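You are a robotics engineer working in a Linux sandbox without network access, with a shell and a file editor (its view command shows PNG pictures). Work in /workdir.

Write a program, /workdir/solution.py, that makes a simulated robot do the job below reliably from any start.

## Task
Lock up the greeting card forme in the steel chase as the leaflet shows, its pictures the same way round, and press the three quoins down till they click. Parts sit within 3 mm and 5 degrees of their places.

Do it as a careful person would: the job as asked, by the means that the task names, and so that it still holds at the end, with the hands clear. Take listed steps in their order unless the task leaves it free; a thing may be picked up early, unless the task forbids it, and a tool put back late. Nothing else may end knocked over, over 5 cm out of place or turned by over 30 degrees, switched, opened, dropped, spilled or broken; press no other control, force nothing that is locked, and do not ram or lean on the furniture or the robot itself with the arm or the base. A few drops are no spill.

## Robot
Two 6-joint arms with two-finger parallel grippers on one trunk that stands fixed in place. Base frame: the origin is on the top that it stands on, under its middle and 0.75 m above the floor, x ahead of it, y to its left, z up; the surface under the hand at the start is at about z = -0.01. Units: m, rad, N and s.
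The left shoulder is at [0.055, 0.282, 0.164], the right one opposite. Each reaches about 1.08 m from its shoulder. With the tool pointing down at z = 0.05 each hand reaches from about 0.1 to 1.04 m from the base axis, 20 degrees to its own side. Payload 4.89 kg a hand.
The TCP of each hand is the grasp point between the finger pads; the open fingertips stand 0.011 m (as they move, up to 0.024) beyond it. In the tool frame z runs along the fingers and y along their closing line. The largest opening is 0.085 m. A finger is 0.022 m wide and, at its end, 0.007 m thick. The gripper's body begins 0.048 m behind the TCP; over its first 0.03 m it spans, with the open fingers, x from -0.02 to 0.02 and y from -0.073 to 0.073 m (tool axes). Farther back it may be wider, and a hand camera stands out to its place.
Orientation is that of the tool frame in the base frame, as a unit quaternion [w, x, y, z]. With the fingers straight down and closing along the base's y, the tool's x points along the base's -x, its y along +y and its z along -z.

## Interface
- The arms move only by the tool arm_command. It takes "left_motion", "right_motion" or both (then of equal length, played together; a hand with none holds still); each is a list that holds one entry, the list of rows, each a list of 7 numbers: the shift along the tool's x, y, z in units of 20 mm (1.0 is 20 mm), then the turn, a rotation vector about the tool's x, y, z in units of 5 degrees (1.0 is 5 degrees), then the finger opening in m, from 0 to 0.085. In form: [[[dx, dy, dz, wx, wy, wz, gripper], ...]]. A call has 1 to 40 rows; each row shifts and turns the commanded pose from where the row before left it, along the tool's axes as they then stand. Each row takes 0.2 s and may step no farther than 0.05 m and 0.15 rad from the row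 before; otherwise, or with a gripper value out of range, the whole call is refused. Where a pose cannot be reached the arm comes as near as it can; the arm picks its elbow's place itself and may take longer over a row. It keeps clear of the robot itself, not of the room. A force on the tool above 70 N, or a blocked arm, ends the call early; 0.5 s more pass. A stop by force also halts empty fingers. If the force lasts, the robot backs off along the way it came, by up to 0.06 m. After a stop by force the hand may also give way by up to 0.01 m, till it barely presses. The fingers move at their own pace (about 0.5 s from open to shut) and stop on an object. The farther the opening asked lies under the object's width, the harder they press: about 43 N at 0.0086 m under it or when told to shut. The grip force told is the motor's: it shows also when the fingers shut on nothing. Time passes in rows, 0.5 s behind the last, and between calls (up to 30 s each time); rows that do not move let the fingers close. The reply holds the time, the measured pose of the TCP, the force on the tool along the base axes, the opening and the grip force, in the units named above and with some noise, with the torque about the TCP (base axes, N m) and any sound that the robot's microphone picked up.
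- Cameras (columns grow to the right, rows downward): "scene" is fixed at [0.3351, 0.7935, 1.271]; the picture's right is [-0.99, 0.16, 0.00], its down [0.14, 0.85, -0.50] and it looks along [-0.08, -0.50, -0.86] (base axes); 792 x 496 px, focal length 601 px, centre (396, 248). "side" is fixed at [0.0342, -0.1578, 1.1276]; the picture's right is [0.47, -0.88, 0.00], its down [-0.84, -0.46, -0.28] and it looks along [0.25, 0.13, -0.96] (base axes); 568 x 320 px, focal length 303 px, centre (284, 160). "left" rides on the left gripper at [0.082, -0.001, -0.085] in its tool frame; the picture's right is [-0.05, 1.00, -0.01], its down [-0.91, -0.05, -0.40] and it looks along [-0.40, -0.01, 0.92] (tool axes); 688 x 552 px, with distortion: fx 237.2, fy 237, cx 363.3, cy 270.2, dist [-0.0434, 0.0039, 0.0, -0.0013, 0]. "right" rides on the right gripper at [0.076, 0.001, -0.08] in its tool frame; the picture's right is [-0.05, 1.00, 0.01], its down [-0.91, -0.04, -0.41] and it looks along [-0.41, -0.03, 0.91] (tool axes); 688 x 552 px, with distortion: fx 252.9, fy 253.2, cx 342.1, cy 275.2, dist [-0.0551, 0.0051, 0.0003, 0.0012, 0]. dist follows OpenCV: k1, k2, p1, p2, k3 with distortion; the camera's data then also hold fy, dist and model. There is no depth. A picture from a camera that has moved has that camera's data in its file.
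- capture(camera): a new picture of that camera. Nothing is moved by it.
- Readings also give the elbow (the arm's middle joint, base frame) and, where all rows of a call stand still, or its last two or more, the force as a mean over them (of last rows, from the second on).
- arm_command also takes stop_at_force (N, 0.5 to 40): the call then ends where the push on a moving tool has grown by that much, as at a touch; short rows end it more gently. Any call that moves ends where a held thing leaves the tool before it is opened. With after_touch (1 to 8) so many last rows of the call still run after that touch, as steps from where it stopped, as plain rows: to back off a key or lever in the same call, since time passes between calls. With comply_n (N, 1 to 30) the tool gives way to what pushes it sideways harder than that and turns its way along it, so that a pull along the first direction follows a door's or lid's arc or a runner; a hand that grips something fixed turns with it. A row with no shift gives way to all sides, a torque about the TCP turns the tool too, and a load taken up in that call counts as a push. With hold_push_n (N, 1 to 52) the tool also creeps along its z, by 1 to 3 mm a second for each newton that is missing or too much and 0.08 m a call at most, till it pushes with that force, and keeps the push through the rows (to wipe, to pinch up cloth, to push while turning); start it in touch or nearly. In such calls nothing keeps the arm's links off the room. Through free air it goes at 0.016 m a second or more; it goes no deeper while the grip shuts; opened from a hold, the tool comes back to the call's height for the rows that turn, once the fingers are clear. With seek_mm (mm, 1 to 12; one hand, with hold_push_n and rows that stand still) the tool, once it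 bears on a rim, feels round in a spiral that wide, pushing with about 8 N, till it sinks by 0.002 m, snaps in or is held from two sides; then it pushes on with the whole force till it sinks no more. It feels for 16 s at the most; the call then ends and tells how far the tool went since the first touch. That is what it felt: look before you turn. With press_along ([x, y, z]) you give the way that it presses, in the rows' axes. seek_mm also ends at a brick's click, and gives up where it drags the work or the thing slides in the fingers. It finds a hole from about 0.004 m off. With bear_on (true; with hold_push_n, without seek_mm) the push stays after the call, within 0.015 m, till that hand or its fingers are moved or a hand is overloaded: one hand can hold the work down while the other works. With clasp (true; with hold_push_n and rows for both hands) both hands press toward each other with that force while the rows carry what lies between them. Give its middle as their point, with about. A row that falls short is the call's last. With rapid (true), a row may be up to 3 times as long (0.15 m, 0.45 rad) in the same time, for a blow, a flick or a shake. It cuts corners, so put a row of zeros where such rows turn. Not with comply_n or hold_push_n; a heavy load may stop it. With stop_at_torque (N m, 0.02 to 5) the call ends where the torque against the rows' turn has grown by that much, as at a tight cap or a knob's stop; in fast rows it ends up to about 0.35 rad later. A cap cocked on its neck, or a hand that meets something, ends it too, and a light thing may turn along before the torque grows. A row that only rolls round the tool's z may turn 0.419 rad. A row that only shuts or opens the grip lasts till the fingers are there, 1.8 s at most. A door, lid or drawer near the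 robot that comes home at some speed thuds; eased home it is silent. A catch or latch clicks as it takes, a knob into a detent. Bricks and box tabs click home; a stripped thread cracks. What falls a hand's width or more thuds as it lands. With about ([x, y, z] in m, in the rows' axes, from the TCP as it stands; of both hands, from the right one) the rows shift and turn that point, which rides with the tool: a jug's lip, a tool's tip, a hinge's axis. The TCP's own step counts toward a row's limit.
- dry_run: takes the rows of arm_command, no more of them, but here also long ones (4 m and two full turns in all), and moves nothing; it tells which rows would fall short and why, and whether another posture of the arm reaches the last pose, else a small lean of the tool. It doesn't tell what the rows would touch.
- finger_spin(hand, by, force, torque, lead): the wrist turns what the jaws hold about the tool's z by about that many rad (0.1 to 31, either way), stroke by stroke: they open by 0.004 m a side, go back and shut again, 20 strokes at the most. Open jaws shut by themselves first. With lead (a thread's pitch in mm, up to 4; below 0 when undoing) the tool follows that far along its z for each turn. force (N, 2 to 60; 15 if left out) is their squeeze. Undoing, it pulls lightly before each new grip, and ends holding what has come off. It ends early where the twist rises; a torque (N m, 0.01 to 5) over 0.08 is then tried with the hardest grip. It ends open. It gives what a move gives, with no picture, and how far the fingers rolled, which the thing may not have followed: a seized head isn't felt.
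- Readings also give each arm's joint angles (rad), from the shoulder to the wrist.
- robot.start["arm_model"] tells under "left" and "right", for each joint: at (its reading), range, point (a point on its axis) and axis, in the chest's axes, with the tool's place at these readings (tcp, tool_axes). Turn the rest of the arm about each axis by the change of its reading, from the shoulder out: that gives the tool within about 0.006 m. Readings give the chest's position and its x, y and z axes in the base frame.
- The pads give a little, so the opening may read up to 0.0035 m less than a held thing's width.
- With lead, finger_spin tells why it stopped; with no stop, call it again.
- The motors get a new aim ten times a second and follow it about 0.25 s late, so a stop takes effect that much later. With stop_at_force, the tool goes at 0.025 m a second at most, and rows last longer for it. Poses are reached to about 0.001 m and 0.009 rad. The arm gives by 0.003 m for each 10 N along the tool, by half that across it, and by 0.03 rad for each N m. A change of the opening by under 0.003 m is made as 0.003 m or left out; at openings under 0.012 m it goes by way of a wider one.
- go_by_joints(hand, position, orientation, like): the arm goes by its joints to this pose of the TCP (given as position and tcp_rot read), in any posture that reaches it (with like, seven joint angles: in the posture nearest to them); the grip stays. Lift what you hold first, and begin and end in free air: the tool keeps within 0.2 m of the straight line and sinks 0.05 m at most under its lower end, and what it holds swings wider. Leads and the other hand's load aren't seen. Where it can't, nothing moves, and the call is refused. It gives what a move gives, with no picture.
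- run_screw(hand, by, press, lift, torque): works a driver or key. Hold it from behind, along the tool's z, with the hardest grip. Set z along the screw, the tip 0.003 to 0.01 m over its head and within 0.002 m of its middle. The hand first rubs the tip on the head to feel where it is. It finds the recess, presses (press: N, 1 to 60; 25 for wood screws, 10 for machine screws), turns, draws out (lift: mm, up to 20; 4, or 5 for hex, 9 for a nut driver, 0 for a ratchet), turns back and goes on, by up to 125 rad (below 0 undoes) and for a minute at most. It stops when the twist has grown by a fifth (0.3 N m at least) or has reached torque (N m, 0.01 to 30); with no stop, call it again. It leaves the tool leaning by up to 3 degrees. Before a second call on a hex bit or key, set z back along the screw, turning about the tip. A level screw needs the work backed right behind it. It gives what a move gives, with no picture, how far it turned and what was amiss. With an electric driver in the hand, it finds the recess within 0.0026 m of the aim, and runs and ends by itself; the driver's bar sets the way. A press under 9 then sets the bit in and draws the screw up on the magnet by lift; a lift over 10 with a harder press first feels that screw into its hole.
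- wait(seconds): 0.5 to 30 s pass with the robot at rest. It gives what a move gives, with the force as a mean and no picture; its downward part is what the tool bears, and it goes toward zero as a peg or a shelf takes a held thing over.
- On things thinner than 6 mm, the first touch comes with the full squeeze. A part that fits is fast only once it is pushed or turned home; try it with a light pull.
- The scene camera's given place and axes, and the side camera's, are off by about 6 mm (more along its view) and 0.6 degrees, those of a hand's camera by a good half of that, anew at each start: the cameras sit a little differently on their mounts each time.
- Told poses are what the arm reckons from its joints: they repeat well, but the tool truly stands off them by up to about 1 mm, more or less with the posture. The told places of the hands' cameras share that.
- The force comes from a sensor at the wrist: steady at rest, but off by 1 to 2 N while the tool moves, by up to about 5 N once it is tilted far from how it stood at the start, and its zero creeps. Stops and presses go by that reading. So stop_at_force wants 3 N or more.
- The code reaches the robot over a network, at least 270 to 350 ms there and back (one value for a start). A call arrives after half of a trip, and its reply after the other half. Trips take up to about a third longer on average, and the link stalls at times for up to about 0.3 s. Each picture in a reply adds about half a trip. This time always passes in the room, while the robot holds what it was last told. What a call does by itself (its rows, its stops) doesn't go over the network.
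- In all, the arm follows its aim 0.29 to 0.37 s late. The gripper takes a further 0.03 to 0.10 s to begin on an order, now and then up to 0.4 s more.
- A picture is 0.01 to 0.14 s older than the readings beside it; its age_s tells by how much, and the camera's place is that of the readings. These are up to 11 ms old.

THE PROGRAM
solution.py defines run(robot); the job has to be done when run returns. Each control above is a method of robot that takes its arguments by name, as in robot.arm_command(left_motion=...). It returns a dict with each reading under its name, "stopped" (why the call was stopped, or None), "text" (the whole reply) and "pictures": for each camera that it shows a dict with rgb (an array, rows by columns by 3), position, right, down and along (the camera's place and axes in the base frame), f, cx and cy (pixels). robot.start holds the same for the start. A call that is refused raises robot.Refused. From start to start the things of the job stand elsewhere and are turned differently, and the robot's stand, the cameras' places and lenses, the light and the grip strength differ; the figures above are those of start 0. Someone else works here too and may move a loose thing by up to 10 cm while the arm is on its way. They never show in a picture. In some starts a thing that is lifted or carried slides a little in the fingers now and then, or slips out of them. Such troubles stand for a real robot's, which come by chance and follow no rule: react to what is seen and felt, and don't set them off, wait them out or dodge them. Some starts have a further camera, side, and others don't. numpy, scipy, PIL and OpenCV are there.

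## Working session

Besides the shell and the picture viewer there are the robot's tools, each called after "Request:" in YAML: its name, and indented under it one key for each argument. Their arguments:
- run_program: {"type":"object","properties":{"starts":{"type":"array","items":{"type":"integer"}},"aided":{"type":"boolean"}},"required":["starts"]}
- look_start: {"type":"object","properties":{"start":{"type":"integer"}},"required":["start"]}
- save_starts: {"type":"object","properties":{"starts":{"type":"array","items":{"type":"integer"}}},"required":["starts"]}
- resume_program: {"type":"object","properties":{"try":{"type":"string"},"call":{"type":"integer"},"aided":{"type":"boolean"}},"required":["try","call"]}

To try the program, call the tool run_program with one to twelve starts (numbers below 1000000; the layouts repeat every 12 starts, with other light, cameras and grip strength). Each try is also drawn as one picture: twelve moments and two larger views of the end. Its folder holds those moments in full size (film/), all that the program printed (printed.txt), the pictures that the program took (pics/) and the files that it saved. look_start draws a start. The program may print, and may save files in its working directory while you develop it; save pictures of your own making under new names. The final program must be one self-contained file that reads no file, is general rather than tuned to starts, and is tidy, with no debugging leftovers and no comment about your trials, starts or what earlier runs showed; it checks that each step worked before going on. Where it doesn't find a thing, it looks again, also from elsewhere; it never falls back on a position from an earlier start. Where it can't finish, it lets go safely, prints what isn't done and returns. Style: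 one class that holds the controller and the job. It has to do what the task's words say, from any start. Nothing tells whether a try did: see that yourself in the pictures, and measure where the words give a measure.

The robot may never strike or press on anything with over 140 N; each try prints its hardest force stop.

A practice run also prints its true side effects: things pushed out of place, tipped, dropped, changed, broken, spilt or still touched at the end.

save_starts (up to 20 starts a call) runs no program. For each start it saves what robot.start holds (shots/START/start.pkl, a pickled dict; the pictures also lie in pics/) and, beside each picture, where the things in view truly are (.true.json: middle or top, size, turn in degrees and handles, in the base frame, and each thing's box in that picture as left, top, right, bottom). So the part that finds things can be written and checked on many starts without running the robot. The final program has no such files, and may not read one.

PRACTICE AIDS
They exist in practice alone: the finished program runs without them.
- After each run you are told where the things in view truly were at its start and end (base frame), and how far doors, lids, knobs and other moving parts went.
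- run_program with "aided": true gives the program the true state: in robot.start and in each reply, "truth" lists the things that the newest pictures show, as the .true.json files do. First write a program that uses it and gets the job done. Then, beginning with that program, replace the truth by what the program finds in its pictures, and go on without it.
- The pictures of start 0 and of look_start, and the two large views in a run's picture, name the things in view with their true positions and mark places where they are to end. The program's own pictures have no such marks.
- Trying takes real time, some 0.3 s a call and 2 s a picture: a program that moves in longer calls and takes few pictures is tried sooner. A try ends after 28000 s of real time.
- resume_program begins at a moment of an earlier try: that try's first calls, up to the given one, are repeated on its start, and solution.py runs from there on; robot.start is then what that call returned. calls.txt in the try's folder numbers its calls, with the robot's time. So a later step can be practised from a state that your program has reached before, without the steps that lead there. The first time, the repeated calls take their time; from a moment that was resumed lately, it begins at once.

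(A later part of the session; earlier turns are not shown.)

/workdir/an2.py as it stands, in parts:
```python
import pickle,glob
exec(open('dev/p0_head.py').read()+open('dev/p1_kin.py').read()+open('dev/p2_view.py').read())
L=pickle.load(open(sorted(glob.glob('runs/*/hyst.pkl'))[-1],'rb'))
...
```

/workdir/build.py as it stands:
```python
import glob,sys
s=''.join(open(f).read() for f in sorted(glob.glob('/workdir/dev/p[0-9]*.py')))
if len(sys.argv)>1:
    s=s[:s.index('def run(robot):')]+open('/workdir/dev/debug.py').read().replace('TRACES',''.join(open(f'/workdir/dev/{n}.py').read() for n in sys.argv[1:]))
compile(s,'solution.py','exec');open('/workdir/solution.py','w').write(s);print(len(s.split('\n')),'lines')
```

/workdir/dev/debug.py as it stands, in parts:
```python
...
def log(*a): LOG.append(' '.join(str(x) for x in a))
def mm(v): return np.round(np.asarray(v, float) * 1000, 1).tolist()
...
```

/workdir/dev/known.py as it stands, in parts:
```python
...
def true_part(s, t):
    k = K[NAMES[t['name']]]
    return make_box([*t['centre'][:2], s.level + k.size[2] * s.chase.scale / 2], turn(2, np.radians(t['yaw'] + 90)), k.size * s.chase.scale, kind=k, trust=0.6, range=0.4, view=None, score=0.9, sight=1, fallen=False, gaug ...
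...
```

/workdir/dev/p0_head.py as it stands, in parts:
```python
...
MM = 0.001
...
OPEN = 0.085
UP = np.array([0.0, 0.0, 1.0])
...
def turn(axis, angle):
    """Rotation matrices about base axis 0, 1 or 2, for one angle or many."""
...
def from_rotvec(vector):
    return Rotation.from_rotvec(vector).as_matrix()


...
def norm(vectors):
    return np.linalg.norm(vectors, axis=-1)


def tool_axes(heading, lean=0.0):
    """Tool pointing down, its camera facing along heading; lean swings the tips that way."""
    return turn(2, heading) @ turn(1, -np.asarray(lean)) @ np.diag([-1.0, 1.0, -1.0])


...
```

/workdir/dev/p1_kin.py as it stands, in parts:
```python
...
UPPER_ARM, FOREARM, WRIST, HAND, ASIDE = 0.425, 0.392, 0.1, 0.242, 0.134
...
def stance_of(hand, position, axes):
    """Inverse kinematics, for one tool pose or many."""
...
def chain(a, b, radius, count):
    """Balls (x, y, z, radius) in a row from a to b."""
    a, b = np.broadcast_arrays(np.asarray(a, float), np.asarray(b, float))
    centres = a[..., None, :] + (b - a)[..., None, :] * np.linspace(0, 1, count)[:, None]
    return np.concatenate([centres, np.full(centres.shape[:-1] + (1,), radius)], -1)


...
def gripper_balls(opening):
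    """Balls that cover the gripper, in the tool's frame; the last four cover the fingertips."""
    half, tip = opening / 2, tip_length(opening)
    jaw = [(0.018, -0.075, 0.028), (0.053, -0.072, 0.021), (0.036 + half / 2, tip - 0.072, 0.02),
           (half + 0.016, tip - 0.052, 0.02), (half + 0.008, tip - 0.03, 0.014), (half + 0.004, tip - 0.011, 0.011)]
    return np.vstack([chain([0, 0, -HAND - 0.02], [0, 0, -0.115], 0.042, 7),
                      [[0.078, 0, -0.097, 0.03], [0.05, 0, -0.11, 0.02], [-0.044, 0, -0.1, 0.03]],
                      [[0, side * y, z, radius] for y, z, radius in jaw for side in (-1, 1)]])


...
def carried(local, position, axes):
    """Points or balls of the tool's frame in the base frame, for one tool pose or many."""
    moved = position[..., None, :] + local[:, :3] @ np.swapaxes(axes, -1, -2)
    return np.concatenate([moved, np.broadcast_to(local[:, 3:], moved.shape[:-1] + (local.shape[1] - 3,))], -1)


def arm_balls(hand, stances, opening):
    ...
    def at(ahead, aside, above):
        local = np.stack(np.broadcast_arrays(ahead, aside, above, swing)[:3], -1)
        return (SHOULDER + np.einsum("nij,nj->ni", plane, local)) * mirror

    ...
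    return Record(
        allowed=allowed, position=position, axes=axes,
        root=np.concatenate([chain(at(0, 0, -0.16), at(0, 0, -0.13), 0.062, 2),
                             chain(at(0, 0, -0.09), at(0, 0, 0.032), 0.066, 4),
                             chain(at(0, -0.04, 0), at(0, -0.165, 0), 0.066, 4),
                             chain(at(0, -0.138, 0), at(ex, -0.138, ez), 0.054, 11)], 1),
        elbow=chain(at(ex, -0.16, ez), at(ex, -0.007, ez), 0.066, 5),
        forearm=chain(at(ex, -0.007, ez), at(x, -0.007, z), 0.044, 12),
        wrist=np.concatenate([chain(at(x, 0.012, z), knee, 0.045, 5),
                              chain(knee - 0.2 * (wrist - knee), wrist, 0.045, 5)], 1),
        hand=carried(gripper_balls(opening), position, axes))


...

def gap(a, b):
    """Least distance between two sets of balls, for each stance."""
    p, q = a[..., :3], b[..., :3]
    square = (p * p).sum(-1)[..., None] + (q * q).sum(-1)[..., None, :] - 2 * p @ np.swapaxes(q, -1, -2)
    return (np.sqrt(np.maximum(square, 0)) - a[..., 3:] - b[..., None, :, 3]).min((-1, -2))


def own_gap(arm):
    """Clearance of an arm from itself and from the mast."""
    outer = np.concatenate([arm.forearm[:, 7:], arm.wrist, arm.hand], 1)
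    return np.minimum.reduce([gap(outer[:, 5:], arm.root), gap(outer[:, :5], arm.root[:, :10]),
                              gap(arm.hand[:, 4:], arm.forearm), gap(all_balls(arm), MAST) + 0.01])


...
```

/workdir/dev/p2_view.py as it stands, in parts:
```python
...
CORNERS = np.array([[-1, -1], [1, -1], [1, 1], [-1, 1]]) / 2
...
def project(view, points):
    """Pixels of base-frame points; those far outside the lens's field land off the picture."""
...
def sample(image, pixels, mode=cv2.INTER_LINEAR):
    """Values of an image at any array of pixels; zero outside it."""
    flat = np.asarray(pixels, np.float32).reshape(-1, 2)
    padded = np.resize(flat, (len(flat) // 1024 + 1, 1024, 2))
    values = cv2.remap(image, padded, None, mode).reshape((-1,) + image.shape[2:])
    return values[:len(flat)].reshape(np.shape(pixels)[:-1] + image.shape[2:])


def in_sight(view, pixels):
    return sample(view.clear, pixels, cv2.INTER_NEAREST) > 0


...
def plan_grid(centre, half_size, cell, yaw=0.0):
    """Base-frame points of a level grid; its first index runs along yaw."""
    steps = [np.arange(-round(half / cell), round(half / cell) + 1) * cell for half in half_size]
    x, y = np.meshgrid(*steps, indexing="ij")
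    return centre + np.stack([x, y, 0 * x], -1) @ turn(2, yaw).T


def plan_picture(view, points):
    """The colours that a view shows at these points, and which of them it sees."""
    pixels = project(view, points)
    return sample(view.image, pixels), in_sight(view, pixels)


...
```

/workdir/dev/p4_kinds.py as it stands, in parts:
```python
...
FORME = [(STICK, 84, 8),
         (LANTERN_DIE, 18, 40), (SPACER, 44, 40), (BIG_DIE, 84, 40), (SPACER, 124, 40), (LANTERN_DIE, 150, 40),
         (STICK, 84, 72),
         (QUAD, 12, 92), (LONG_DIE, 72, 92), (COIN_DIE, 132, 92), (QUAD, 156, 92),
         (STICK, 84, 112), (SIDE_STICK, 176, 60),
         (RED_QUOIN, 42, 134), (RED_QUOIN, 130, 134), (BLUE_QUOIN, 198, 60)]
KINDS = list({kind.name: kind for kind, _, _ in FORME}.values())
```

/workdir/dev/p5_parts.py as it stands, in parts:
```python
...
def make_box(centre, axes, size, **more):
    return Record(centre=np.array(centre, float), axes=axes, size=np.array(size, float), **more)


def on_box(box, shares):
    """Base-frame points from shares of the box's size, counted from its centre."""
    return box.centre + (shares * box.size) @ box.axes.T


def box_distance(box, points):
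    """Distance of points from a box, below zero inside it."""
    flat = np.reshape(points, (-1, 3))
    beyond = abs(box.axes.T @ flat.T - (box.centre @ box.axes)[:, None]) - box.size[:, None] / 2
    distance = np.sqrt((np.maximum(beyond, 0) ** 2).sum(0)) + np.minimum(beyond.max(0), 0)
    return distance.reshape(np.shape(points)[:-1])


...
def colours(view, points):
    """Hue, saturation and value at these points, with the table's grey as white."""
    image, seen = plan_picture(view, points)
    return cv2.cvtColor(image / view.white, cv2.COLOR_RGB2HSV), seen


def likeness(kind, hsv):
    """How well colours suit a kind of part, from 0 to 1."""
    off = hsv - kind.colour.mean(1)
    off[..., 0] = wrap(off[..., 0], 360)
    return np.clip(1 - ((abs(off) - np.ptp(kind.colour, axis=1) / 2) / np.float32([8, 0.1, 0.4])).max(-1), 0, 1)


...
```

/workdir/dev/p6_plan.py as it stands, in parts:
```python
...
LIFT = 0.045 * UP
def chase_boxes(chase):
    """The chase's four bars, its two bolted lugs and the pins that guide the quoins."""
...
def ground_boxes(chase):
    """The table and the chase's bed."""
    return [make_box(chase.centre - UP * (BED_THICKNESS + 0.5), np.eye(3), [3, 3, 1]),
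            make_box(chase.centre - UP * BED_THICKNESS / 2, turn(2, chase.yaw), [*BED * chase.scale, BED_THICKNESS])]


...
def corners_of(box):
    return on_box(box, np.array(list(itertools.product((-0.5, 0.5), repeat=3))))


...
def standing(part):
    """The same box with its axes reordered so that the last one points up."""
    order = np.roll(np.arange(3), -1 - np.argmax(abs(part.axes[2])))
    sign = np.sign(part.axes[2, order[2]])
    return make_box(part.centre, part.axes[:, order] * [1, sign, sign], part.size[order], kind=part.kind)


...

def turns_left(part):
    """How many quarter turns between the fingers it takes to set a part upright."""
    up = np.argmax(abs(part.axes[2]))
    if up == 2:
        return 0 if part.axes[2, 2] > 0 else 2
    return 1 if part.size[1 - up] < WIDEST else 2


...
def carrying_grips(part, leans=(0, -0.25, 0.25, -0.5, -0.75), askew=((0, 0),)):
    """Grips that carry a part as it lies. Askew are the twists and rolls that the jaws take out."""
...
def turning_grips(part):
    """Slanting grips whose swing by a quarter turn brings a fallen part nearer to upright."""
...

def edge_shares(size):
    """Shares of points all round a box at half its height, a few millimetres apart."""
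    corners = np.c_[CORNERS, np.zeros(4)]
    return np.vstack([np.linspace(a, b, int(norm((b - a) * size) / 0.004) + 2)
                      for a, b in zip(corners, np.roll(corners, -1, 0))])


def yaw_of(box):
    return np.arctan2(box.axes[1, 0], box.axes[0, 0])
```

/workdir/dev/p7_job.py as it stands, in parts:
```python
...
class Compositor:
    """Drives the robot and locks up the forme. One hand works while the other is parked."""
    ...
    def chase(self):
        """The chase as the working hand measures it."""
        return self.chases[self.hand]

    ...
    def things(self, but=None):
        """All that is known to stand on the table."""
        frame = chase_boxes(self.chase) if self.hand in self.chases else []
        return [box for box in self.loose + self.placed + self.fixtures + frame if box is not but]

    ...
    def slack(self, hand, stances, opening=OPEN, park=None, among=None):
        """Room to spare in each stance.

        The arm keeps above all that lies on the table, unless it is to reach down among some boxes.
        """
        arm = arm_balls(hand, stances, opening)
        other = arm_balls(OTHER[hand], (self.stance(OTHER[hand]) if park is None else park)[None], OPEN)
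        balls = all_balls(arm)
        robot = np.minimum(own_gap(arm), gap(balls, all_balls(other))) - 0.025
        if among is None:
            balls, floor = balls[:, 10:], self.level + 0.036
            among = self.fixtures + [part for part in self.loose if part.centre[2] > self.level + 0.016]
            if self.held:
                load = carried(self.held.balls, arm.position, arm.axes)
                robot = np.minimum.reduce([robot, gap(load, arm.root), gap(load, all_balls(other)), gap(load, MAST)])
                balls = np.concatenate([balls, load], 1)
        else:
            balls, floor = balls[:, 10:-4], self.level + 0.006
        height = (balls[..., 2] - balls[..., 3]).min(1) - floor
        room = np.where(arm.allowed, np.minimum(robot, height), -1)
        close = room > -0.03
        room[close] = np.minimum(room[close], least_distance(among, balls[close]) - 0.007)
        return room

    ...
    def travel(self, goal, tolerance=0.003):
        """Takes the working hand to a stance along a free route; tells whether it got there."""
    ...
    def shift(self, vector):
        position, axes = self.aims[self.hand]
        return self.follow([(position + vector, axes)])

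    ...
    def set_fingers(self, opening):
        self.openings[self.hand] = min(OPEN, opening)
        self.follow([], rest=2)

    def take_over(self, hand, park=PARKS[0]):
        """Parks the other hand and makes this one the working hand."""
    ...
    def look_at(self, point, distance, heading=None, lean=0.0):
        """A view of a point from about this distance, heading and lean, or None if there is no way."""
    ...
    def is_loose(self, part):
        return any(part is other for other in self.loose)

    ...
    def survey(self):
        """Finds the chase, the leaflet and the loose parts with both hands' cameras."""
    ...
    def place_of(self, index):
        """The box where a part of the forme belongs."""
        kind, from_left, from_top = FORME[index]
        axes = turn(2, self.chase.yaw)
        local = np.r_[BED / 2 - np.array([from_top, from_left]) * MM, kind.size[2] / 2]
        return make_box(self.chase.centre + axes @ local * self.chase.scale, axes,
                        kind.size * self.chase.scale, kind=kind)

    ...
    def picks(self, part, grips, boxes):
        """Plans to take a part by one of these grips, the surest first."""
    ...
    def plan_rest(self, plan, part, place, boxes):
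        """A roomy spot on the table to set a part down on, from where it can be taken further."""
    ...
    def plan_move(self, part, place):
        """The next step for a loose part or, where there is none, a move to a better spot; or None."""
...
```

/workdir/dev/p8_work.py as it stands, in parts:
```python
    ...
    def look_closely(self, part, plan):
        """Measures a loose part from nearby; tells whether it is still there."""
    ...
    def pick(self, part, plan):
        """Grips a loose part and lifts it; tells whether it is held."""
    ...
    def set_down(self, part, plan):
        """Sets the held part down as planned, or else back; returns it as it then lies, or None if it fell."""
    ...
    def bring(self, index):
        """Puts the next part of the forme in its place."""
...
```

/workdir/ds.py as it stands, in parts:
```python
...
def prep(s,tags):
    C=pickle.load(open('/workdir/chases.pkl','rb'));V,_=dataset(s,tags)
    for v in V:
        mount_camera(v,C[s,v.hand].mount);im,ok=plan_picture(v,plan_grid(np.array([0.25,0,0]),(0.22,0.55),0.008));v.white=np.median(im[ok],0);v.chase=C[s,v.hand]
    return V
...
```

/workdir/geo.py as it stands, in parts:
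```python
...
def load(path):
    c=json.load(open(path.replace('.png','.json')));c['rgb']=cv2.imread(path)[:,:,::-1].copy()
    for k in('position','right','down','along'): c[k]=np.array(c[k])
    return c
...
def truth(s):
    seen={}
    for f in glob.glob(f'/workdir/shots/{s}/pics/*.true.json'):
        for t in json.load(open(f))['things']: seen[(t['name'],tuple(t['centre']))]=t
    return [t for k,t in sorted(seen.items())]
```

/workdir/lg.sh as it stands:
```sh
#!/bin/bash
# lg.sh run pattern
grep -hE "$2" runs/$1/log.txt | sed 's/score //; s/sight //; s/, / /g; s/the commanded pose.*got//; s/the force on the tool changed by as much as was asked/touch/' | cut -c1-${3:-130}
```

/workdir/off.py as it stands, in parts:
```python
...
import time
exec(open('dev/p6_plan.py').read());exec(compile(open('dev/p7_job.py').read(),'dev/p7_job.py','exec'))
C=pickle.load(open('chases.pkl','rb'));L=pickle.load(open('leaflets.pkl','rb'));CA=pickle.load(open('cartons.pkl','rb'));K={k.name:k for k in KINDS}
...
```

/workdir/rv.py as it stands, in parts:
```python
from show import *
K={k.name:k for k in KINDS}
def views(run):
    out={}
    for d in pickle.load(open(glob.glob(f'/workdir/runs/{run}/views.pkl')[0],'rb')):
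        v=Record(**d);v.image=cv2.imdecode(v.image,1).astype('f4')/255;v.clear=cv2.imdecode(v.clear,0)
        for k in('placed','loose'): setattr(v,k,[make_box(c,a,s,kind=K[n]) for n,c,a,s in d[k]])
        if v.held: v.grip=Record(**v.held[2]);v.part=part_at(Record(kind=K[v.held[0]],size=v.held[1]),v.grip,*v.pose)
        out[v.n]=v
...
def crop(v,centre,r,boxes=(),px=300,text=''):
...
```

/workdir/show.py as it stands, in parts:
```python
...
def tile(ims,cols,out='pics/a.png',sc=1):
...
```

View /workdir/runs/015_start3/peek.png

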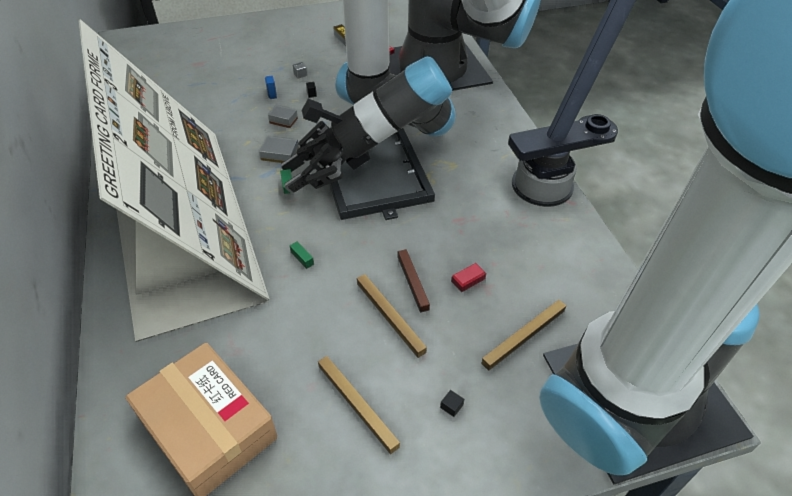

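```bash
cd /workdir && python - <<'EOF'
s=open('dev/p1_kin.py').read()
s=s.replace("chain(at(x, 0.012, z), knee, 0.045, 5)","chain(at(x, 0.025, z), knee, 0.045, 6)").replace("chain(knee - 0.2 * (wrist - knee), wrist, 0.045, 5)","chain(knee - 0.5 * (wrist - knee), wrist, 0.045, 6)").replace("chain([0, 0, -HAND - 0.02], [0, 0, -0.115], 0.042, 7)","chain([0, 0, -HAND - 0.045], [0, 0, -0.115], 0.042, 8)").replace("gap(arm.hand[:, 4:], arm.forearm)","gap(arm.hand[:, 5:], arm.forearm)")
open('dev/p1_kin.py','w').write(s)
s=open('dev/p7_job.py').read()
s=s.replace("""        height = (balls[..., 2] - balls[..., 3]).min(1) - floor
""","""        height = np.minimum(lowest(balls) - floor, lowest(arm.wrist) - self.level - 0.055)
""")
open('dev/p7_job.py','w').write(s)
s=open('dev/p1_kin.py').read()
s=s.replace("def gap(a, b):","def lowest(balls):\n    return (balls[..., 2] - balls[..., 3]).min(-1)\n\n\ndef gap(a, b):")
open('dev/p1_kin.py','w').write(s)
from show import *
V=prep(2,None);p=np.array([0.15,0.371,0.003])
V=[v for v in V if in_sight(v,project(v,p))];V.sort(key=lambda v:norm(v.position-p)+norm((v.position-p)[:2]))
tile([plan_picture(v,plan_grid(np.array([0.1,0.4,-0.006]),(0.12,0.13),0.001))[0][::-1,::-1] for v in V[:3]],3)
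EOF
```

```text
Traceback (most recent call last):
  File "<stdin>", line 13, in <module>
  File "/workdir/ds.py", line 20, in prep
    mount_camera(v,C[s,v.hand].mount);im,ok=plan_picture(v,plan_grid(np.array([0.25,0,0]),(0.22,0.55),0.008));v.white=np.median(im[ok],0);v.chase=C[s,v.hand]
                   ~^^^^^^^^^^
KeyError: (2, 'scene')
```

View /workdir/pics/a.png

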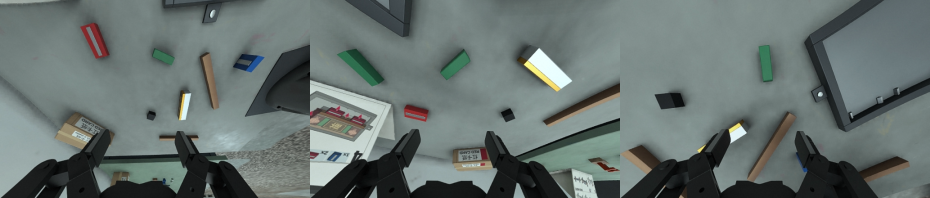

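```bash
cd /workdir && python - <<'EOF'
from show import *
V=prep(2,('survey','calib','close'));p=np.array([0.15,0.371,0.003])
V=[v for v in V if in_sight(v,project(v,p))];V.sort(key=lambda v:norm(v.position-p)+norm((v.position-p)[:2]))
print([(v.position.round(2),v.tag) for v in V[:3]])
tile([plan_picture(v,plan_grid(np.array([0.1,0.4,-0.006]),(0.12,0.13),0.001))[0][::-1,::-1]*1.4 for v in V[:3]],3)
EOF
```

```text
[(array([0.13, 0.2 , 0.16]), 'close'), (array([0.23, 0.16, 0.16]), 'close'), (array([0.3 , 0.42, 0.36]), 'survey')]
```

View /workdir/pics/a.png

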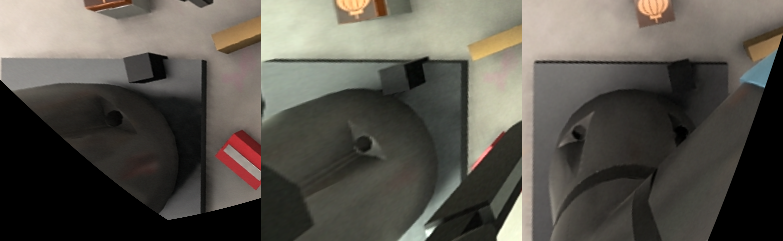

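```bash
cd /workdir && cat > dev/tip.py <<'EOF'
def work(s):
    s.survey(); s.rng = np.random.default_rng(int(s.chase.scale * 1e6)); CASES = []
    old = turns_left
    def shoot(part, tag):
        first = len(VIEWS); h = s.rng.uniform(-3, 3); T = []; near = part.centre * [1, 1, 0] + np.r_[s.rng.normal(size=2) * 0.03, s.level]
        for k, lean in enumerate((0, -0.35, -0.35)):
            if s.look_at(near, 0.25, h + k * 2.1, lean): T += s.robot.truth
        T = [t for t in T if NAMES.get(t['name']) == part.kind.name and all(norm(t['centre'] - o.centre) > 0.008 for o in s.loose + s.placed if o is not part)]
        t = min(T, key=lambda t: norm(t['centre'] - part.centre)) if T else dict(centre=part.centre, tilt=-1, yaw=0)
        for k, lean in enumerate((0, -0.55, -0.55, -0.55, -0.55)): s.look_at(np.array(t['centre']), 0.17, h + k * 1.57, lean)
        CASES.append(dict(kind=part.kind.name, tag=tag, centre=part.centre, axes=part.axes, size=part.size, views=[v['n'] for v in VIEWS[first:]], truth=t, near=near))
        log('CASE', part.kind.name, tag, 'tilt', t['tilt'], 'off', mm(t['centre'] - part.centre))
        pickle.dump(CASES, open('cases.pkl', 'wb'))
        return t
    if s.robot.start['truth'][0]['centre'][0] not in DROPS:
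      for i in s.rng.permutation(len(KINDS)):
        kind = KINDS[i]; index = [f[0] is kind for f in FORME].index(True); place = s.place_of(index)
        parts = sorted((p for p in s.loose if p.kind is kind), key=lambda p: abs(p.centre[0] - 0.35))
        plan = parts and s.plan_move(parts[0], place)
        if not plan: continue
        part = parts[0]; s.take_over(plan.hand, plan.park)
        if not s.look_closely(part, plan): continue
        for step in range(2):
            globals()['turns_left'] = lambda p: 1 if p is part else 0 if p.axes[2, 2] < 0.5 else 2
            grips = turning_grips(part); globals()['turns_left'] = old
            for g in grips: g.cost = s.rng.uniform(0, 1) - 30 * g.width
            boxes = s.things(part)
            for plan in itertools.islice(s.picks(part, grips, boxes), 3):
                plan.into_chase, plan.landing = False, s.plan_rest(plan, part, place, boxes)
                if plan.landing: break
            else:
                log('no turn for', kind.name, step); break
            s.take_over(plan.hand, plan.park)
            if not (s.pick(part, plan) and s.set_down(part, plan)):
                if not s.is_loose(part): s.loose.append(true_part(s, dict(shoot(part, 'fell'), name=[n for n in NAMES if NAMES[n] == kind.name][0])))
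                break
            t = shoot(part, 'set'); s.loose.append(part)
            if norm(t['centre'] - part.centre) > 0.006: break
    else:
      for index in range(DROPS[s.robot.start['truth'][0]['centre'][0]]): s.bring(index)
      for part in [s.loose[i] for i in s.rng.permutation(len(s.loose))]:
        plan = next(s.picks(part, carrying_grips(part), s.things(part)), None)
        if not plan or not s.is_loose(part): continue
        s.take_over(plan.hand, plan.park)
        if not s.look_closely(part, plan): continue
        plan = next(s.picks(part, carrying_grips(part), s.things(part)), None)
        if not plan or plan.hand != s.hand or not s.pick(part, plan): continue
        for _ in range(300):
            B = chase_boxes(s.chase)[:4] * 2 + s.placed + [p for p in s.loose if not p.fallen][:3]; b = B[s.rng.integers(len(B))]
            p = on_box(b, s.rng.uniform(-.5, .5, 3)) + np.r_[s.rng.normal(size=2) * 0.012, 0]; p[2] = s.level + 0.075
            st = stance_of(s.hand, p, tool_axes(s.rng.uniform(-3, 3), s.rng.uniform(-.3, .3)))
            if s.slack(s.hand, st[None], plan.grip.width)[0] > 0 and all(box_distance(o, p) > 0.07 for o in s.loose if o.fallen): break
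        s.travel(st); s.set_fingers(OPEN); s.held = None; s.shift(LIFT); part.centre = p
        t = shoot(part, 'drop'); part = true_part(s, dict(t, name=[n for n in NAMES if NAMES[n] == part.kind.name][0])); part.centre = np.array(t['centre']); part.fallen = True; s.loose.append(part)
Compositor.work = work
Compositor.examine = lambda s, p: True
DROPS = {0.406: 3, 0.307: 7, 0.352: 2}
EOF
python build.py traces known tip; python -c "
from geo import truth
print([truth(s)[0]['centre'][0] for s in range(12)])
import pickle
print([[t['centre'][0] for t in pickle.load(open(f'shots/{s}/start.pkl','rb')).get('truth',[])][:1] for s in (3,4,11)])"; sed -i "s/s.robot.start\['truth'\]\[0\]\['centre'\]\[0\] not in DROPS/not (D := [DROPS[k] for t in s.robot.start['truth'] if (k := tuple(t['centre'][:2])) in DROPS])/; s/DROPS\[s.robot.start\['truth'\]\[0\]\['centre'\]\[0\]\]/D[0]/; s/^DROPS = .*/DROPS = {(0.406, 0.143): 3, (0.45, 0.046): 3, (0.473, 0.12): 7, (0.371, -0.086): 7, (0.343, 0.082): 2, (0.165, 0.013): 2}/" dev/tip.py; python build.py traces known tip
```

```text
1671 lines
[0.296, 0.004, 0.108, -0.001, 0.371, 0.279, 0.35, 0.092, 0.374, 0.151, 0.392, 0.442]
[[], [], []]
1671 lines
```

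Request:
run_program:
  starts: [3,16,23,5,20]
  aided: true

```text
start 3: the program ran to its end; ended at 440 s after 183 calls; force stops 0; side effects: none; picture: runs/016_start3/film.png
truly, at the start (base frame, m): long wooden stick middle [0.406, 0.143, 0.002], turned -111.0 degrees; copper lantern die middle [0.22, -0.321, 0.005], turned -1.0 degrees; green spacer middle [0.45, 0.046, 0.003], turned 22.0 degrees; big brass die middle [-0.001, -0.229, 0.005], turned 74.0 degrees; green spacer middle [0.328, 0.026, 0.003], turned -61.0 degrees; copper lantern die middle [0.363, -0.292, 0.005], turned 130.0 degrees; long wooden stick middle [0.172, 0.288, 0.002], turned -158.0 degrees; black quad middle [0.329, -0.402, 0.003], turned 130.0 degrees; long brass die middle [0.263, -0.489, 0.005], turned 103.0 degrees; small coin die middle [0.448, -0.508, 0.005], turned -50.0 degrees; black quad middle [0.312, 0.36, 0.003], turned -145.0 degrees; long wooden stick middle [0.432, 0.321, 0.002], turned 111.0 degrees; dark side stick middle [0.154, -0.017, 0.002], turned -44.0 degrees; red spring quoin middle [0.154, -0.494, 0.003], turned -158.0 degrees; red spring quoin middle [0.2, 0.178, 0.003], turned 87.0 degrees; blue spring quoin middle [0.139, -0.168, 0.003], turned -27.0 degrees
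truly, at the end (base frame, m): long wooden stick middle [0.347, -0.113, 0.007], turned 89.0 degrees; copper lantern die middle [0.22, -0.321, 0.005], turned -1.0 degrees; green spacer middle [0.45, 0.046, 0.003], turned 22.0 degrees; big brass die middle [-0.001, -0.229, 0.005], turned 74.0 degrees; green spacer middle [0.328, 0.026, 0.003], turned -61.0 degrees; copper lantern die middle [0.346, -0.34, 0.005], turned 130.0 degrees; long wooden stick middle [0.172, 0.288, 0.002], turned -158.0 degrees; black quad middle [0.329, -0.402, 0.003], turned 130.0 degrees; long brass die middle [0.263, -0.489, 0.005], turned 103.0 degrees; small coin die middle [0.448, -0.508, 0.005], turned -50.0 degrees; black quad middle [0.312, 0.36, 0.003], turned -145.0 degrees; long wooden stick middle [0.432, 0.321, 0.002], turned 111.0 degrees; dark side stick middle [0.154, -0.017, 0.002], turned -44.0 degrees; red spring quoin middle [0.154, -0.494, 0.003], turned -158.0 degrees; red spring quoin middle [0.2, 0.178, 0.003], turned 87.0 degrees; blue spring quoin middle [0.139, -0.168, 0.003], turned -27.0 degrees
Traceback (most recent call last):
  File "solution.py", line 1667, in run
    try: job.work()
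         ~~~~~~~~^^
  File "solution.py", line 1646, in work
    for index in range(D[0]): s.bring(index)
                              ~~~~~~~^^^^^^^
  File "solution.py", line 1535, in bring
    raise RuntimeError(f"the {kind.name} could not be placed")
RuntimeError: the lantern die could not be placed

calls 183 pictures 24 cpu 66 clock 439.4

start 16: the program ran to its end; ended at 720 s after 294 calls; force stops 0; side effects: none; picture: runs/016_start16/film.png
truly, at the start (base frame, m): long wooden stick middle [0.307, 0.357, 0.007], turned 108.0 degrees; copper lantern die middle [0.334, -0.328, 0.01], turned -111.0 degrees; green spacer middle [0.473, 0.12, 0.008], turned -55.0 degrees; big brass die middle [0.371, -0.086, 0.01], turned 42.0 degrees; green spacer middle [0.397, 0.258, 0.008], turned -23.0 degrees; copper lantern die middle [0.267, -0.203, 0.01], turned 74.0 degrees; long wooden stick middle [0.407, 0.568, 0.007], turned -15.0 degrees; black quad middle [0.491, 0.416, 0.008], turned -36.0 degrees; long brass die middle [0.467, 0.066, 0.01], turned -168.0 degrees; small coin die middle [0.037, -0.112, 0.01], turned -129.0 degrees; black quad middle [0.305, -0.068, 0.008], turned 87.0 degrees; long wooden stick middle [0.093, 0.239, 0.007], turned 77.0 degrees; dark side stick middle [0.251, -0.116, 0.007], turned 80.0 degrees; red spring quoin middle [0.552, 0.199, 0.008], turned 86.0 degrees; red spring quoin middle [0.376, -0.198, 0.008], turned 170.0 degrees; blue spring quoin middle [0.187, 0.189, 0.008], turned 7.0 degrees
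truly, at the end (base frame, m): long wooden stick middle [0.369, 0.097, 0.011], turned 78.0 degrees; copper lantern die middle [0.325, 0.04, 0.015], turned -102.0 degrees; green spacer middle [0.33, 0.065, 0.012], turned -102.0 degrees; big brass die middle [0.338, 0.104, 0.015], turned -102.0 degrees; green spacer middle [0.346, 0.142, 0.012], turned -102.0 degrees; copper lantern die middle [0.351, 0.168, 0.015], turned -102.0 degrees; long wooden stick middle [0.332, 0.544, 0.007], turned -15.0 degrees; black quad middle [0.491, 0.416, 0.008], turned -36.0 degrees; long brass die middle [0.467, 0.066, 0.01], turned -168.0 degrees; small coin die middle [0.037, -0.112, 0.01], turned -129.0 degrees; black quad middle [0.305, -0.068, 0.008], turned 87.0 degrees; long wooden stick middle [0.093, 0.239, 0.007], turned 77.0 degrees; dark side stick middle [0.251, -0.116, 0.007], turned 80.0 degrees; red spring quoin middle [0.552, 0.199, 0.008], turned 86.0 degrees; red spring quoin middle [0.376, -0.198, 0.008], turned 170.0 degrees; blue spring quoin middle [0.187, 0.189, 0.008], turned 7.0 degrees
Traceback (most recent call last):
  File "solution.py", line 1667, in run
    try: job.work()
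         ~~~~~~~~^^
  File "solution.py", line 1646, in work
    for index in range(D[0]): s.bring(index)
                              ~~~~~~~^^^^^^^
  File "solution.py", line 1535, in bring
    raise RuntimeError(f"the {kind.name} could not be placed")
RuntimeError: the long stick could not be placed

calls 294 pictures 41 cpu 77 clock 719.5

start 23: the program ran to its end; ended at 1182 s after 407 calls; force stops 0; side effects: none; picture: runs/016_start23/film.png
truly, at the start (base frame, m): long wooden stick middle [0.352, 0.212, 0.003], turned -162.0 degrees; copper lantern die middle [0.146, 0.232, 0.006], turned 118.0 degrees; green spacer middle [0.108, -0.255, 0.004], turned 77.0 degrees; big brass die middle [0.442, -0.327, 0.006], turned -40.0 degrees; green spacer middle [0.197, -0.256, 0.004], turned -82.0 degrees; copper lantern die middle [0.301, -0.559, 0.006], turned -132.0 degrees; long wooden stick middle [0.343, 0.082, 0.003], turned -97.0 degrees; black quad middle [0.439, -0.103, 0.004], turned -119.0 degrees; long brass die middle [0.516, -0.276, 0.006], turned 72.0 degrees; small coin die middle [0.286, -0.274, 0.006], turned 179.0 degrees; black quad middle [0.344, -0.482, 0.004], turned -135.0 degrees; long wooden stick middle [0.165, 0.013, 0.003], turned 96.0 degrees; dark side stick middle [0.109, -0.11, 0.003], turned -17.0 degrees; red spring quoin middle [0.195, 0.144, 0.004], turned 48.0 degrees; red spring quoin middle [0.416, -0.206, 0.004], turned -107.0 degrees; blue spring quoin middle [0.434, 0.315, 0.004], turned 110.0 degrees
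truly, at the end (base frame, m): 
calls 407 pictures 128 cpu 97 clock 1181.5

start 5: the program ran to its end; ended at 1437 s after 488 calls; force stops 0; side effects: none; picture: runs/016_start5/film.png
truly, at the start (base frame, m): long wooden stick middle [0.261, 0.172, 0.004], turned -95.0 degrees; copper lantern die middle [0.373, -0.293, 0.007], turned 100.0 degrees; green spacer middle [0.221, -0.296, 0.005], turned -11.0 degrees; big brass die middle [0.279, -0.242, 0.007], turned -5.0 degrees; green spacer middle [0.125, 0.18, 0.005], turned 116.0 degrees; copper lantern die middle [0.331, 0.305, 0.007], turned -180.0 degrees; long wooden stick middle [0.181, 0.305, 0.004], turned 98.0 degrees; black quad middle [0.204, -0.422, 0.005], turned 139.0 degrees; long brass die middle [0.02, -0.214, 0.007], turned -8.0 degrees; small coin die middle [0.516, -0.025, 0.007], turned -36.0 degrees; black quad middle [0.394, -0.104, 0.005], turned 160.0 degrees; long wooden stick middle [0.408, 0.128, 0.004], turned -32.0 degrees; dark side stick middle [0.186, -0.021, 0.004], turned -166.0 degrees; red spring quoin middle [0.4, -0.483, 0.005], turned -148.0 degrees; red spring quoin middle [0.132, -0.13, 0.005], turned 77.0 degrees; blue spring quoin middle [0.479, -0.055, 0.005], turned -124.0 degrees
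truly, at the end (base frame, m): long wooden stick middle [0.256, 0.174, 0.004], turned -99.0 degrees; copper lantern die middle [0.373, -0.293, 0.007], turned 100.0 degrees; green spacer middle [0.322, -0.399, 0.018], turned -140.0 degrees; big brass die middle [0.212, -0.301, 0.018], turned 163.0 degrees; green spacer middle [0.125, 0.18, 0.005], turned 116.0 degrees; copper lantern die middle [0.345, 0.254, 0.018], turned -17.0 degrees; long wooden stick middle [0.181, 0.305, 0.004], turned 98.0 degrees; black quad middle [0.204, -0.422, 0.005], turned 139.0 degrees; long brass die middle [0.45, -0.184, 0.007], turned 52.0 degrees; small coin die middle [0.427, 0.112, 0.007], turned 176.0 degrees; black quad middle [0.448, -0.357, 0.007], turned 143.0 degrees; long wooden stick middle [0.31, 0.076, 0.016], turned 53.0 degrees; dark side stick middle [0.186, -0.021, 0.004], turned -166.0 degrees; red spring quoin middle [0.439, -0.526, 0.009], turned 165.0 degrees; red spring quoin middle [0.132, -0.13, 0.005], turned 77.0 degrees; blue spring quoin middle [0.461, -0.023, 0.005], turned 101.0 degrees
calls 488 pictures 158 cpu 93 clock 1436.1

start 20: the program ran to its end; ended at 1354 s after 443 calls; force stops 0; side effects: none; picture: runs/016_start20/film.png
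truly, at the start (base frame, m): long wooden stick middle [0.045, -0.109, 0.0], turned -144.0 degrees; copper lantern die middle [0.411, -0.286, 0.004], turned 171.0 degrees; green spacer middle [0.322, -0.441, 0.001], turned -85.0 degrees; big brass die middle [0.374, -0.582, 0.004], turned 26.0 degrees; green spacer middle [0.407, -0.349, 0.001], turned -168.0 degrees; copper lantern die middle [0.392, -0.144, 0.004], turned 5.0 degrees; long wooden stick middle [0.164, 0.082, 0.0], turned -33.0 degrees; black quad middle [0.098, -0.306, 0.001], turned 165.0 degrees; long brass die middle [0.339, -0.351, 0.004], turned 142.0 degrees; small coin die middle [0.207, -0.364, 0.004], turned 123.0 degrees; black quad middle [0.229, -0.437, 0.001], turned -169.0 degrees; long wooden stick middle [0.271, 0.133, 0.0], turned 94.0 degrees; dark side stick middle [0.173, -0.199, 0.0], turned -173.0 degrees; red spring quoin middle [0.226, 0.344, 0.002], turned -108.0 degrees; red spring quoin middle [0.463, 0.045, 0.002], turned 59.0 degrees; blue spring quoin middle [0.346, 0.119, 0.002], turned -174.0 degrees
truly, at the end (base frame, m): 
calls 443 pictures 142 cpu 98 clock 1353.4
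```

```bash
cd /workdir && for r in 016_start23 016_start5 016_start20; do ./lg.sh $r 'CASE|REPLY|FAIL|False open|LOST|no turn|survey' 110 | sed 's/CASE //; s/ off .*//' | tr '\n' ';'; echo; echo; done; ./lg.sh 016_start3 'look_cl|pick' 90 | head -6
```

```text
  50 r survey [('long stick' [343.6 83.0] 0.36)] n=16 fixtures 3 (62s);green spacer drop tilt 90;black quad drop tilt 90;side stick drop tilt 89;red quoin drop tilt -1;red quoin drop tilt -1; 236 l pick False open-width 20.5 rolled False ;blue quoin drop tilt -1;black quad drop tilt -1; 296 r pick False open-width 20.4 rolled False ;long die drop tilt -1;long stick drop tilt -1;green spacer drop tilt -1; 387 REPLY None {'left hand out of reach approached as far as the arm can': "row 15 (row 15: the arm would mee; 388 REPLY None {'left hand out of reach approached as far as the arm can': "row 1 (row 1: the arm would meet ;big die drop tilt -1;

  51 r survey [] n=16 fixtures 4 (58s);green spacer set tilt 90;green spacer set tilt 90;big die set tilt 90;big die set tilt 90;long die set tilt 90;long die set tilt 90;red quoin set tilt 90; 251 r pick False open-width 19.9 rolled False ;long stick set tilt 90; 283 r pick False open-width 20.7 rolled False ;coin die set tilt 90;coin die set tilt 90;black quad set tilt 90;black quad set tilt 90;blue quoin set tilt 90;blue quoin set tilt 180;lantern die set tilt 90;lantern die set tilt 90;

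  50 r survey [('black quad' [98.1 -305.4] 0.47)] n=16 fixtures 4 (64s);  58 r pick False open-width 20.8 rolled False ;red quoin set tilt 90;red quoin set tilt 180;big die set tilt 90;big die set tilt -1;side stick set tilt -1;side stick set tilt -1;lantern die set tilt -1;lantern die set tilt -1;long stick set tilt -1; 297 r pick False open-width 20.4 rolled False ;long die set tilt -1; 333 r pick False open-width 20.2 rolled False ;no turn for coin die 0;black quad set tilt -1;black quad set tilt -1;green spacer set tilt -1;green spacer set tilt -1;

  53 r look_closely long stick True [405.6 142.6 1.6] 0.96 cost 1.5 
  57 r pick True open-width -0.2 rolled False 
  77 r look_closely lantern die True [362.9 -292.3 4.6] 0.95 cost 1.5 
  84 r pick False open-width 20.2 rolled False 
  84 r look_closely lantern die True [362.9 -292.3 4.6] 0.95 cost 1.5 
  89 r pick False open-width 20.2 rolled False 
```

```bash
cd /workdir && cat > dev/p5_stray.py <<'EOF'
# ---------------------------------------------------------------- finding fallen parts
# A fallen part may lie on any face or lean on anything, so many poses are tried against
# the edges and colours that several views show.

SIGNS = np.array(list(itertools.product((-1, 1), repeat=3)))
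EDGES = np.array([(a, b) for a in range(8) for b in range(a) if abs(SIGNS[a] - SIGNS[b]).sum() == 2])
QUARTER_TURNS = Rotation.create_group("O").as_matrix().round()
BLURS = (3.5, 2.2, 1.4, 0.9, 0.6)


def edge_shares(size):
    """Shares of points on a box's twelve edges, a few millimetres apart, and the edge of each."""
    counts = np.maximum(4, (abs(SIGNS[EDGES[:, 0]] - SIGNS[EDGES[:, 1]]) @ size / 0.012).astype(int))
    shares = [np.linspace(*SIGNS[edge] / 2, 2 * count + 1)[1::2] for edge, count in zip(EDGES, counts)]
    return np.vstack(shares), np.repeat(np.arange(12), counts)


def faces_shown(eye, centres, axes, size):
    """For each edge of one box or many: how many of its two faces look toward the eye."""
    local = np.einsum("...i,...ij->...j", eye - centres, axes) / size
    return (local[..., None, :] * SIGNS[EDGES].sum(1) > 1).sum(-1)


def cells(sheet, points):
    """Where points appear in a sheet."""
    sight = points - sheet.eye
    return ((sheet.eye - sheet.origin + sight * ((sheet.origin[2] - sheet.eye[2]) / sight[..., 2:])) / MM)[..., 1::-1]


def make_sheet(view, grid, kind, known):
    """A view laid flat on the table: the slant of its edges, a kind's colour and what is in sight."""
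    sheet = Record(eye=np.float32(view.position), origin=np.float32(grid[0, 0]))
    image, seen = plan_picture(view, grid)
    light = cv2.GaussianBlur(np.log(image / view.white + 0.2), None, 0.6)
    down, right = np.gradient(light, axis=(0, 1))
    power = (right ** 2 + down ** 2).sum(-1)
    slant = np.dstack([(down ** 2 - right ** 2).sum(-1), -2 * (right * down).sum(-1)])
    slant /= cv2.dilate(power, np.ones((5, 5)))[..., None] + 0.003
    lines, covered = np.ones((2,) + seen.shape, np.float32)
    for box in known:
        corners = np.int32(cells(sheet, corners_of(box)) * 16)
        shown = faces_shown(view.position, box.centre, box.axes, box.size) > 0
        cv2.polylines(lines, corners[EDGES[shown]], False, 0.4, 3, shift=4)
        cv2.fillConvexPoly(covered, cv2.convexHull(corners), 0.7, shift=4)
    like = likeness(kind, colours(view, grid)[0]) * covered * (np.ptp(kind.band) > 0.5)
    maps = np.float32(np.dstack([slant * lines[..., None], like, seen]) * seen[..., None])
    sheet.maps = [cv2.GaussianBlur(maps, None, blur) * np.float32([np.hypot(1, blur / 0.8)] * 2 + [1, 1]) for blur in BLURS]
    return sheet


def rate_poses(sheets, stage, centres, axes, size):
    """How well a box in each of these poses explains the edges, and how well the colour."""
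    shares, edge = edge_shares(size)
    blend = np.float32((0.5 + shares[:, None] * SIGNS).prod(-1))
    inner = np.float32((0.5 + (shares[::3] * (1 - 0.005 / size))[:, None] * SIGNS).prod(-1))
    corners = np.float32(carried(SIGNS * size / 2, centres, axes))
    sums = 0
    for sheet in sheets:
        flat = cells(sheet, corners)
        x, y = np.moveaxis(flat[:, EDGES[:, 0]] - flat[:, EDGES[:, 1]], -1, 0)
        weight = np.float32([0, 1, 0.5])[faces_shown(sheet.eye, centres, axes, size)] * np.minimum(1, np.hypot(x, y) / 12)
        found = np.add.reduceat(sample(sheet.maps[stage], blend @ flat), np.unique(edge, return_index=True)[1], 1)
        along = (found[..., 0] * (x * x - y * y) + found[..., 1] * 2 * x * y) / (x * x + y * y + 1e-6)
        inside = sample(sheet.maps[-1], inner @ flat).sum(1)
        sums = sums + np.array([(weight * along).sum(1), (weight * (found[..., 3] + 0.1 * np.bincount(edge))).sum(1),
                                inside[:, 2], inside[:, 3] + 0.1 * len(inner)])
    return sums[0] / sums[1], sums[2] / sums[3]


def fit_poses(views, kind, size, grid, known, rng):
    """The poses of a box over a grid that explain the views best, each resting on what is known."""
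    sheets = [make_sheet(view, grid, kind, known) for view in views]
    heights = np.float32(grid[..., 2])
    for box in sorted(map(standing, known), key=lambda box: on_box(box, UP / 2)[2]):
        top = on_box(box, np.c_[CORNERS, np.full(4, 0.5)])
        cv2.fillConvexPoly(heights, np.int32((top - grid[0, 0])[:, 1::-1] / MM * 16), top[:, 2].min(), shift=4)
    heights = cv2.erode(heights, np.ones((5, 5)))

    def rested(centres, axes):
        points = carried(np.vstack([edge_shares(size)[0], SIGNS / 2]) * size, centres, axes)
        ground = sample(heights - grid[0, 0, 2], (points - grid[0, 0])[..., 1::-1] / MM, cv2.INTER_NEAREST)
        return centres + UP * (ground + grid[0, 0, 2] - points[..., 2]).max(1)[:, None]

    def rate(stage, centres, axes):
        edges, colour = rate_poses(sheets, stage, centres, axes, size)
        return edges + 0.5 * colour

    busy = np.mean([cv2.GaussianBlur(norm(sheet.maps[-1][..., :2]) + sheet.maps[-1][..., 2], None, 8) for sheet in sheets], 0)
    chance = np.float64(busy.ravel()) ** 2 + 1e-9
    count = 16000
    centres = grid.reshape(-1, 3)[rng.choice(len(chance), count, p=chance / chance.sum())]
    steady = (abs(QUARTER_TURNS[:, 2]) @ size) ** -1.5
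    tilts = rng.normal(size=(count, 3)) * (rng.uniform(size=(count, 1)) < 0.4) * 0.012 / np.sqrt(size @ size - size ** 2)
    axes = turn(2, rng.uniform(0, 7, count)) @ rng.choice(QUARTER_TURNS, count, p=steady / steady.sum()) @ from_rotvec(tilts)
    centres = rested(centres, axes)
    scores = rate(0, centres, axes)
    for stage, (kept, tries) in enumerate(((300, 8), (100, 12), (40, 20), (16, 30), (8, 40))):
        order = np.argsort(-scores)
        niches = np.c_[centres[:, :2] / 0.008, abs(axes[:, 2]) * 2.5].round()[order]
        best = order[np.sort(np.unique(niches, axis=0, return_index=True)[1])[:kept]]
        centres, axes = centres[best], axes[best]
        for spread in BLURS[stage] * np.array([1.2, 0.8, 0.5, 0.3]) * MM:
            steps = rng.normal(size=(len(centres), tries, 6)) * spread * (rng.uniform(size=(len(centres), tries, 6)) < 0.5)
            steps[:, 0] = 0
            steps, centres, axes = steps.reshape(-1, 6), centres.repeat(tries, 0), axes.repeat(tries, 0)
            centres = centres + np.einsum("nij,nj->ni", axes, steps[:, :3] * np.sqrt(size / 0.02))
            axes = axes @ from_rotvec(steps[:, 3:] * 2 / np.sqrt(size @ size - size ** 2))
            centres = centres if stage > 1 else rested(centres, axes)
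            scores = rate(stage, centres, axes)
            best = scores.reshape(-1, tries).argmax(1) + np.arange(0, len(scores), tries)
            centres, axes, scores = centres[best], axes[best], scores[best]
    edges, colour = rate_poses(sheets, -1, centres, axes, size)
    return [make_box(centres[i], axes[i], size, kind=kind, edges=edges[i], colour=colour[i]) for i in np.argsort(-scores)]


EOF
python - <<'EOF'
s=open('/workdir/dev/p6_plan.py').read()
a=s.index('def edge_shares');b=s.index('def yaw_of')
s=s[:a]+s[a:b].replace('def edge_shares','def waist_shares')+s[b:]
open('/workdir/dev/p6_plan.py','w').write(s)
s=open('/workdir/dev/p7_job.py').read().replace('edge_shares','waist_shares');open('/workdir/dev/p7_job.py','w').write(s)
EOF
cat > t8.py <<'EOF'
from rv import *
import time
RUNS=sys.argv[1].split(',') if len(sys.argv)>1 else ['016_start5','016_start20','016_start23']
def load(run):
    C=pickle.load(open(f'runs/{run}/cases.pkl','rb'));D={d['n']:d for d in pickle.load(open(f'runs/{run}/views.pkl','rb'))};return C,D
def dec(d):
    v=Record(**d);v.image=cv2.imdecode(v.image,1).astype('f4')/255;v.clear=cv2.imdecode(v.clear,0)
    for k in('placed','loose'): setattr(v,k,[make_box(c,a,s,kind=K[n]) for n,c,a,s in d[k]])
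    return v
def draw(v,p,r=None,px=150,text=''):
    r=r or max(0.035,p.size.max()*0.6);im=crop(v,p.centre,r,(),px,text);c=project(v,p.centre);k=px/(2*int(r*v.lens[0,0]/norm(p.centre-v.position))+1)
    u=((project(v,corners_of(p))-c)*k+px/2)
    for e in EDGES[faces_shown(v.position,p.centre,p.axes,p.size)>0]:
        for t in (0,1): cv2.circle(im,tuple(u[e[t]].astype(int)),1,(255,0,255),-1)
    return im
def job(a):
    run,i=a;C,D=DATA[run];c=C[i];V=[dec(D[n]) for n in c['views']];v=V[0];k=K[c['kind']]
    known=[b for b in v.loose+v.placed+chase_boxes(v.chase)+ground_boxes(v.chase)[1:] if box_distance(b,c['near'])<0.25]
    rng=np.random.default_rng(i);t=time.time()
    P=fit_poses(V[:3],k,c['size'],plan_grid(c['near'],(0.15,0.15),MM),known,rng);p=P[0];t1=time.time()-t
    Q=fit_poses(V[3:],k,c['size'],plan_grid(np.r_[p.centre[:2],c['near'][2]],(0.03+p.size.max()*0.7,)*2,MM),known,rng);q=Q[0]
    tc=np.array(c['truth']['centre']);up=lambda x:int(np.argmax(abs(x[2])))
    alt=[x for x in Q if abs(abs(x.axes[2])@x.size-abs(q.axes[2])@q.size)>MM and up(x.axes)!=up(q.axes)]
    o=f"{run[9:]}.{i} {k.name:12s} up{up(c['axes'])} | {p.edges:.2f} {p.colour:.2f} d{norm(p.centre-tc)*1000:.0f} | {q.edges:.2f} {q.colour:.2f} d{norm(q.centre-tc)*1000:.0f} up{up(q.axes)} t{np.degrees(np.arccos(standing(q).axes[2,2])):.0f} alt {alt[0].edges if alt else 0:.2f} {t1:.0f}s"
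    return o,[draw(V[j],q,text=f'{i}') for j in (3,4)],q
if __name__=='__main__':
    DATA={r:load(r) for r in RUNS}
    from multiprocessing import Pool
    R=Pool(2).map(job,[(r,i) for r in RUNS for i in range(len(DATA[r][0]))],1)
    print('\n'.join(r[0] for r in R));tile(sum((r[1] for r in R[-12:]),[]),8)
EOF
export OMP_NUM_THREADS=1; timeout 570 python t8.py
```

```text
multiprocessing.pool.RemoteTraceback: 
"""
Traceback (most recent call last):
  File "/workdir/t8.py", line 20, in job
    P=fit_poses(V[:3],k,c['size'],plan_grid(c['near'],(0.15,0.15),MM),known,rng);p=P[0];t1=time.time()-t
  File "/workdir/dev/p5_stray.py", line 74, in fit_poses
    for box in sorted(map(standing, known), key=lambda box: on_box(box, UP / 2)[2]):
               ~~~~~~^^^^^^^^^^^^^^^^^^^^^^^^^^^^^^^^^^^^^^^^^^^^^^^^^^^^^^^^^^^^^^
  File "/workdir/dev/p6_plan.py", line 55, in standing
    return make_box(part.centre, part.axes[:, order] * [1, sign, sign], part.size[order], kind=part.kind)
                                                                                               ^^^^^^^^^
AttributeError: 'types.SimpleNamespace' object has no attribute 'kind'
"""

The above exception was the direct cause of the following exception:

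Traceback (most recent call last):
  File "/workdir/t8.py", line 29, in <module>
    R=Pool(2).map(job,[(r,i) for r in RUNS for i in range(len(DATA[r][0]))],1)
AttributeError: 'types.SimpleNamespace' object has no attribute 'kind'
```

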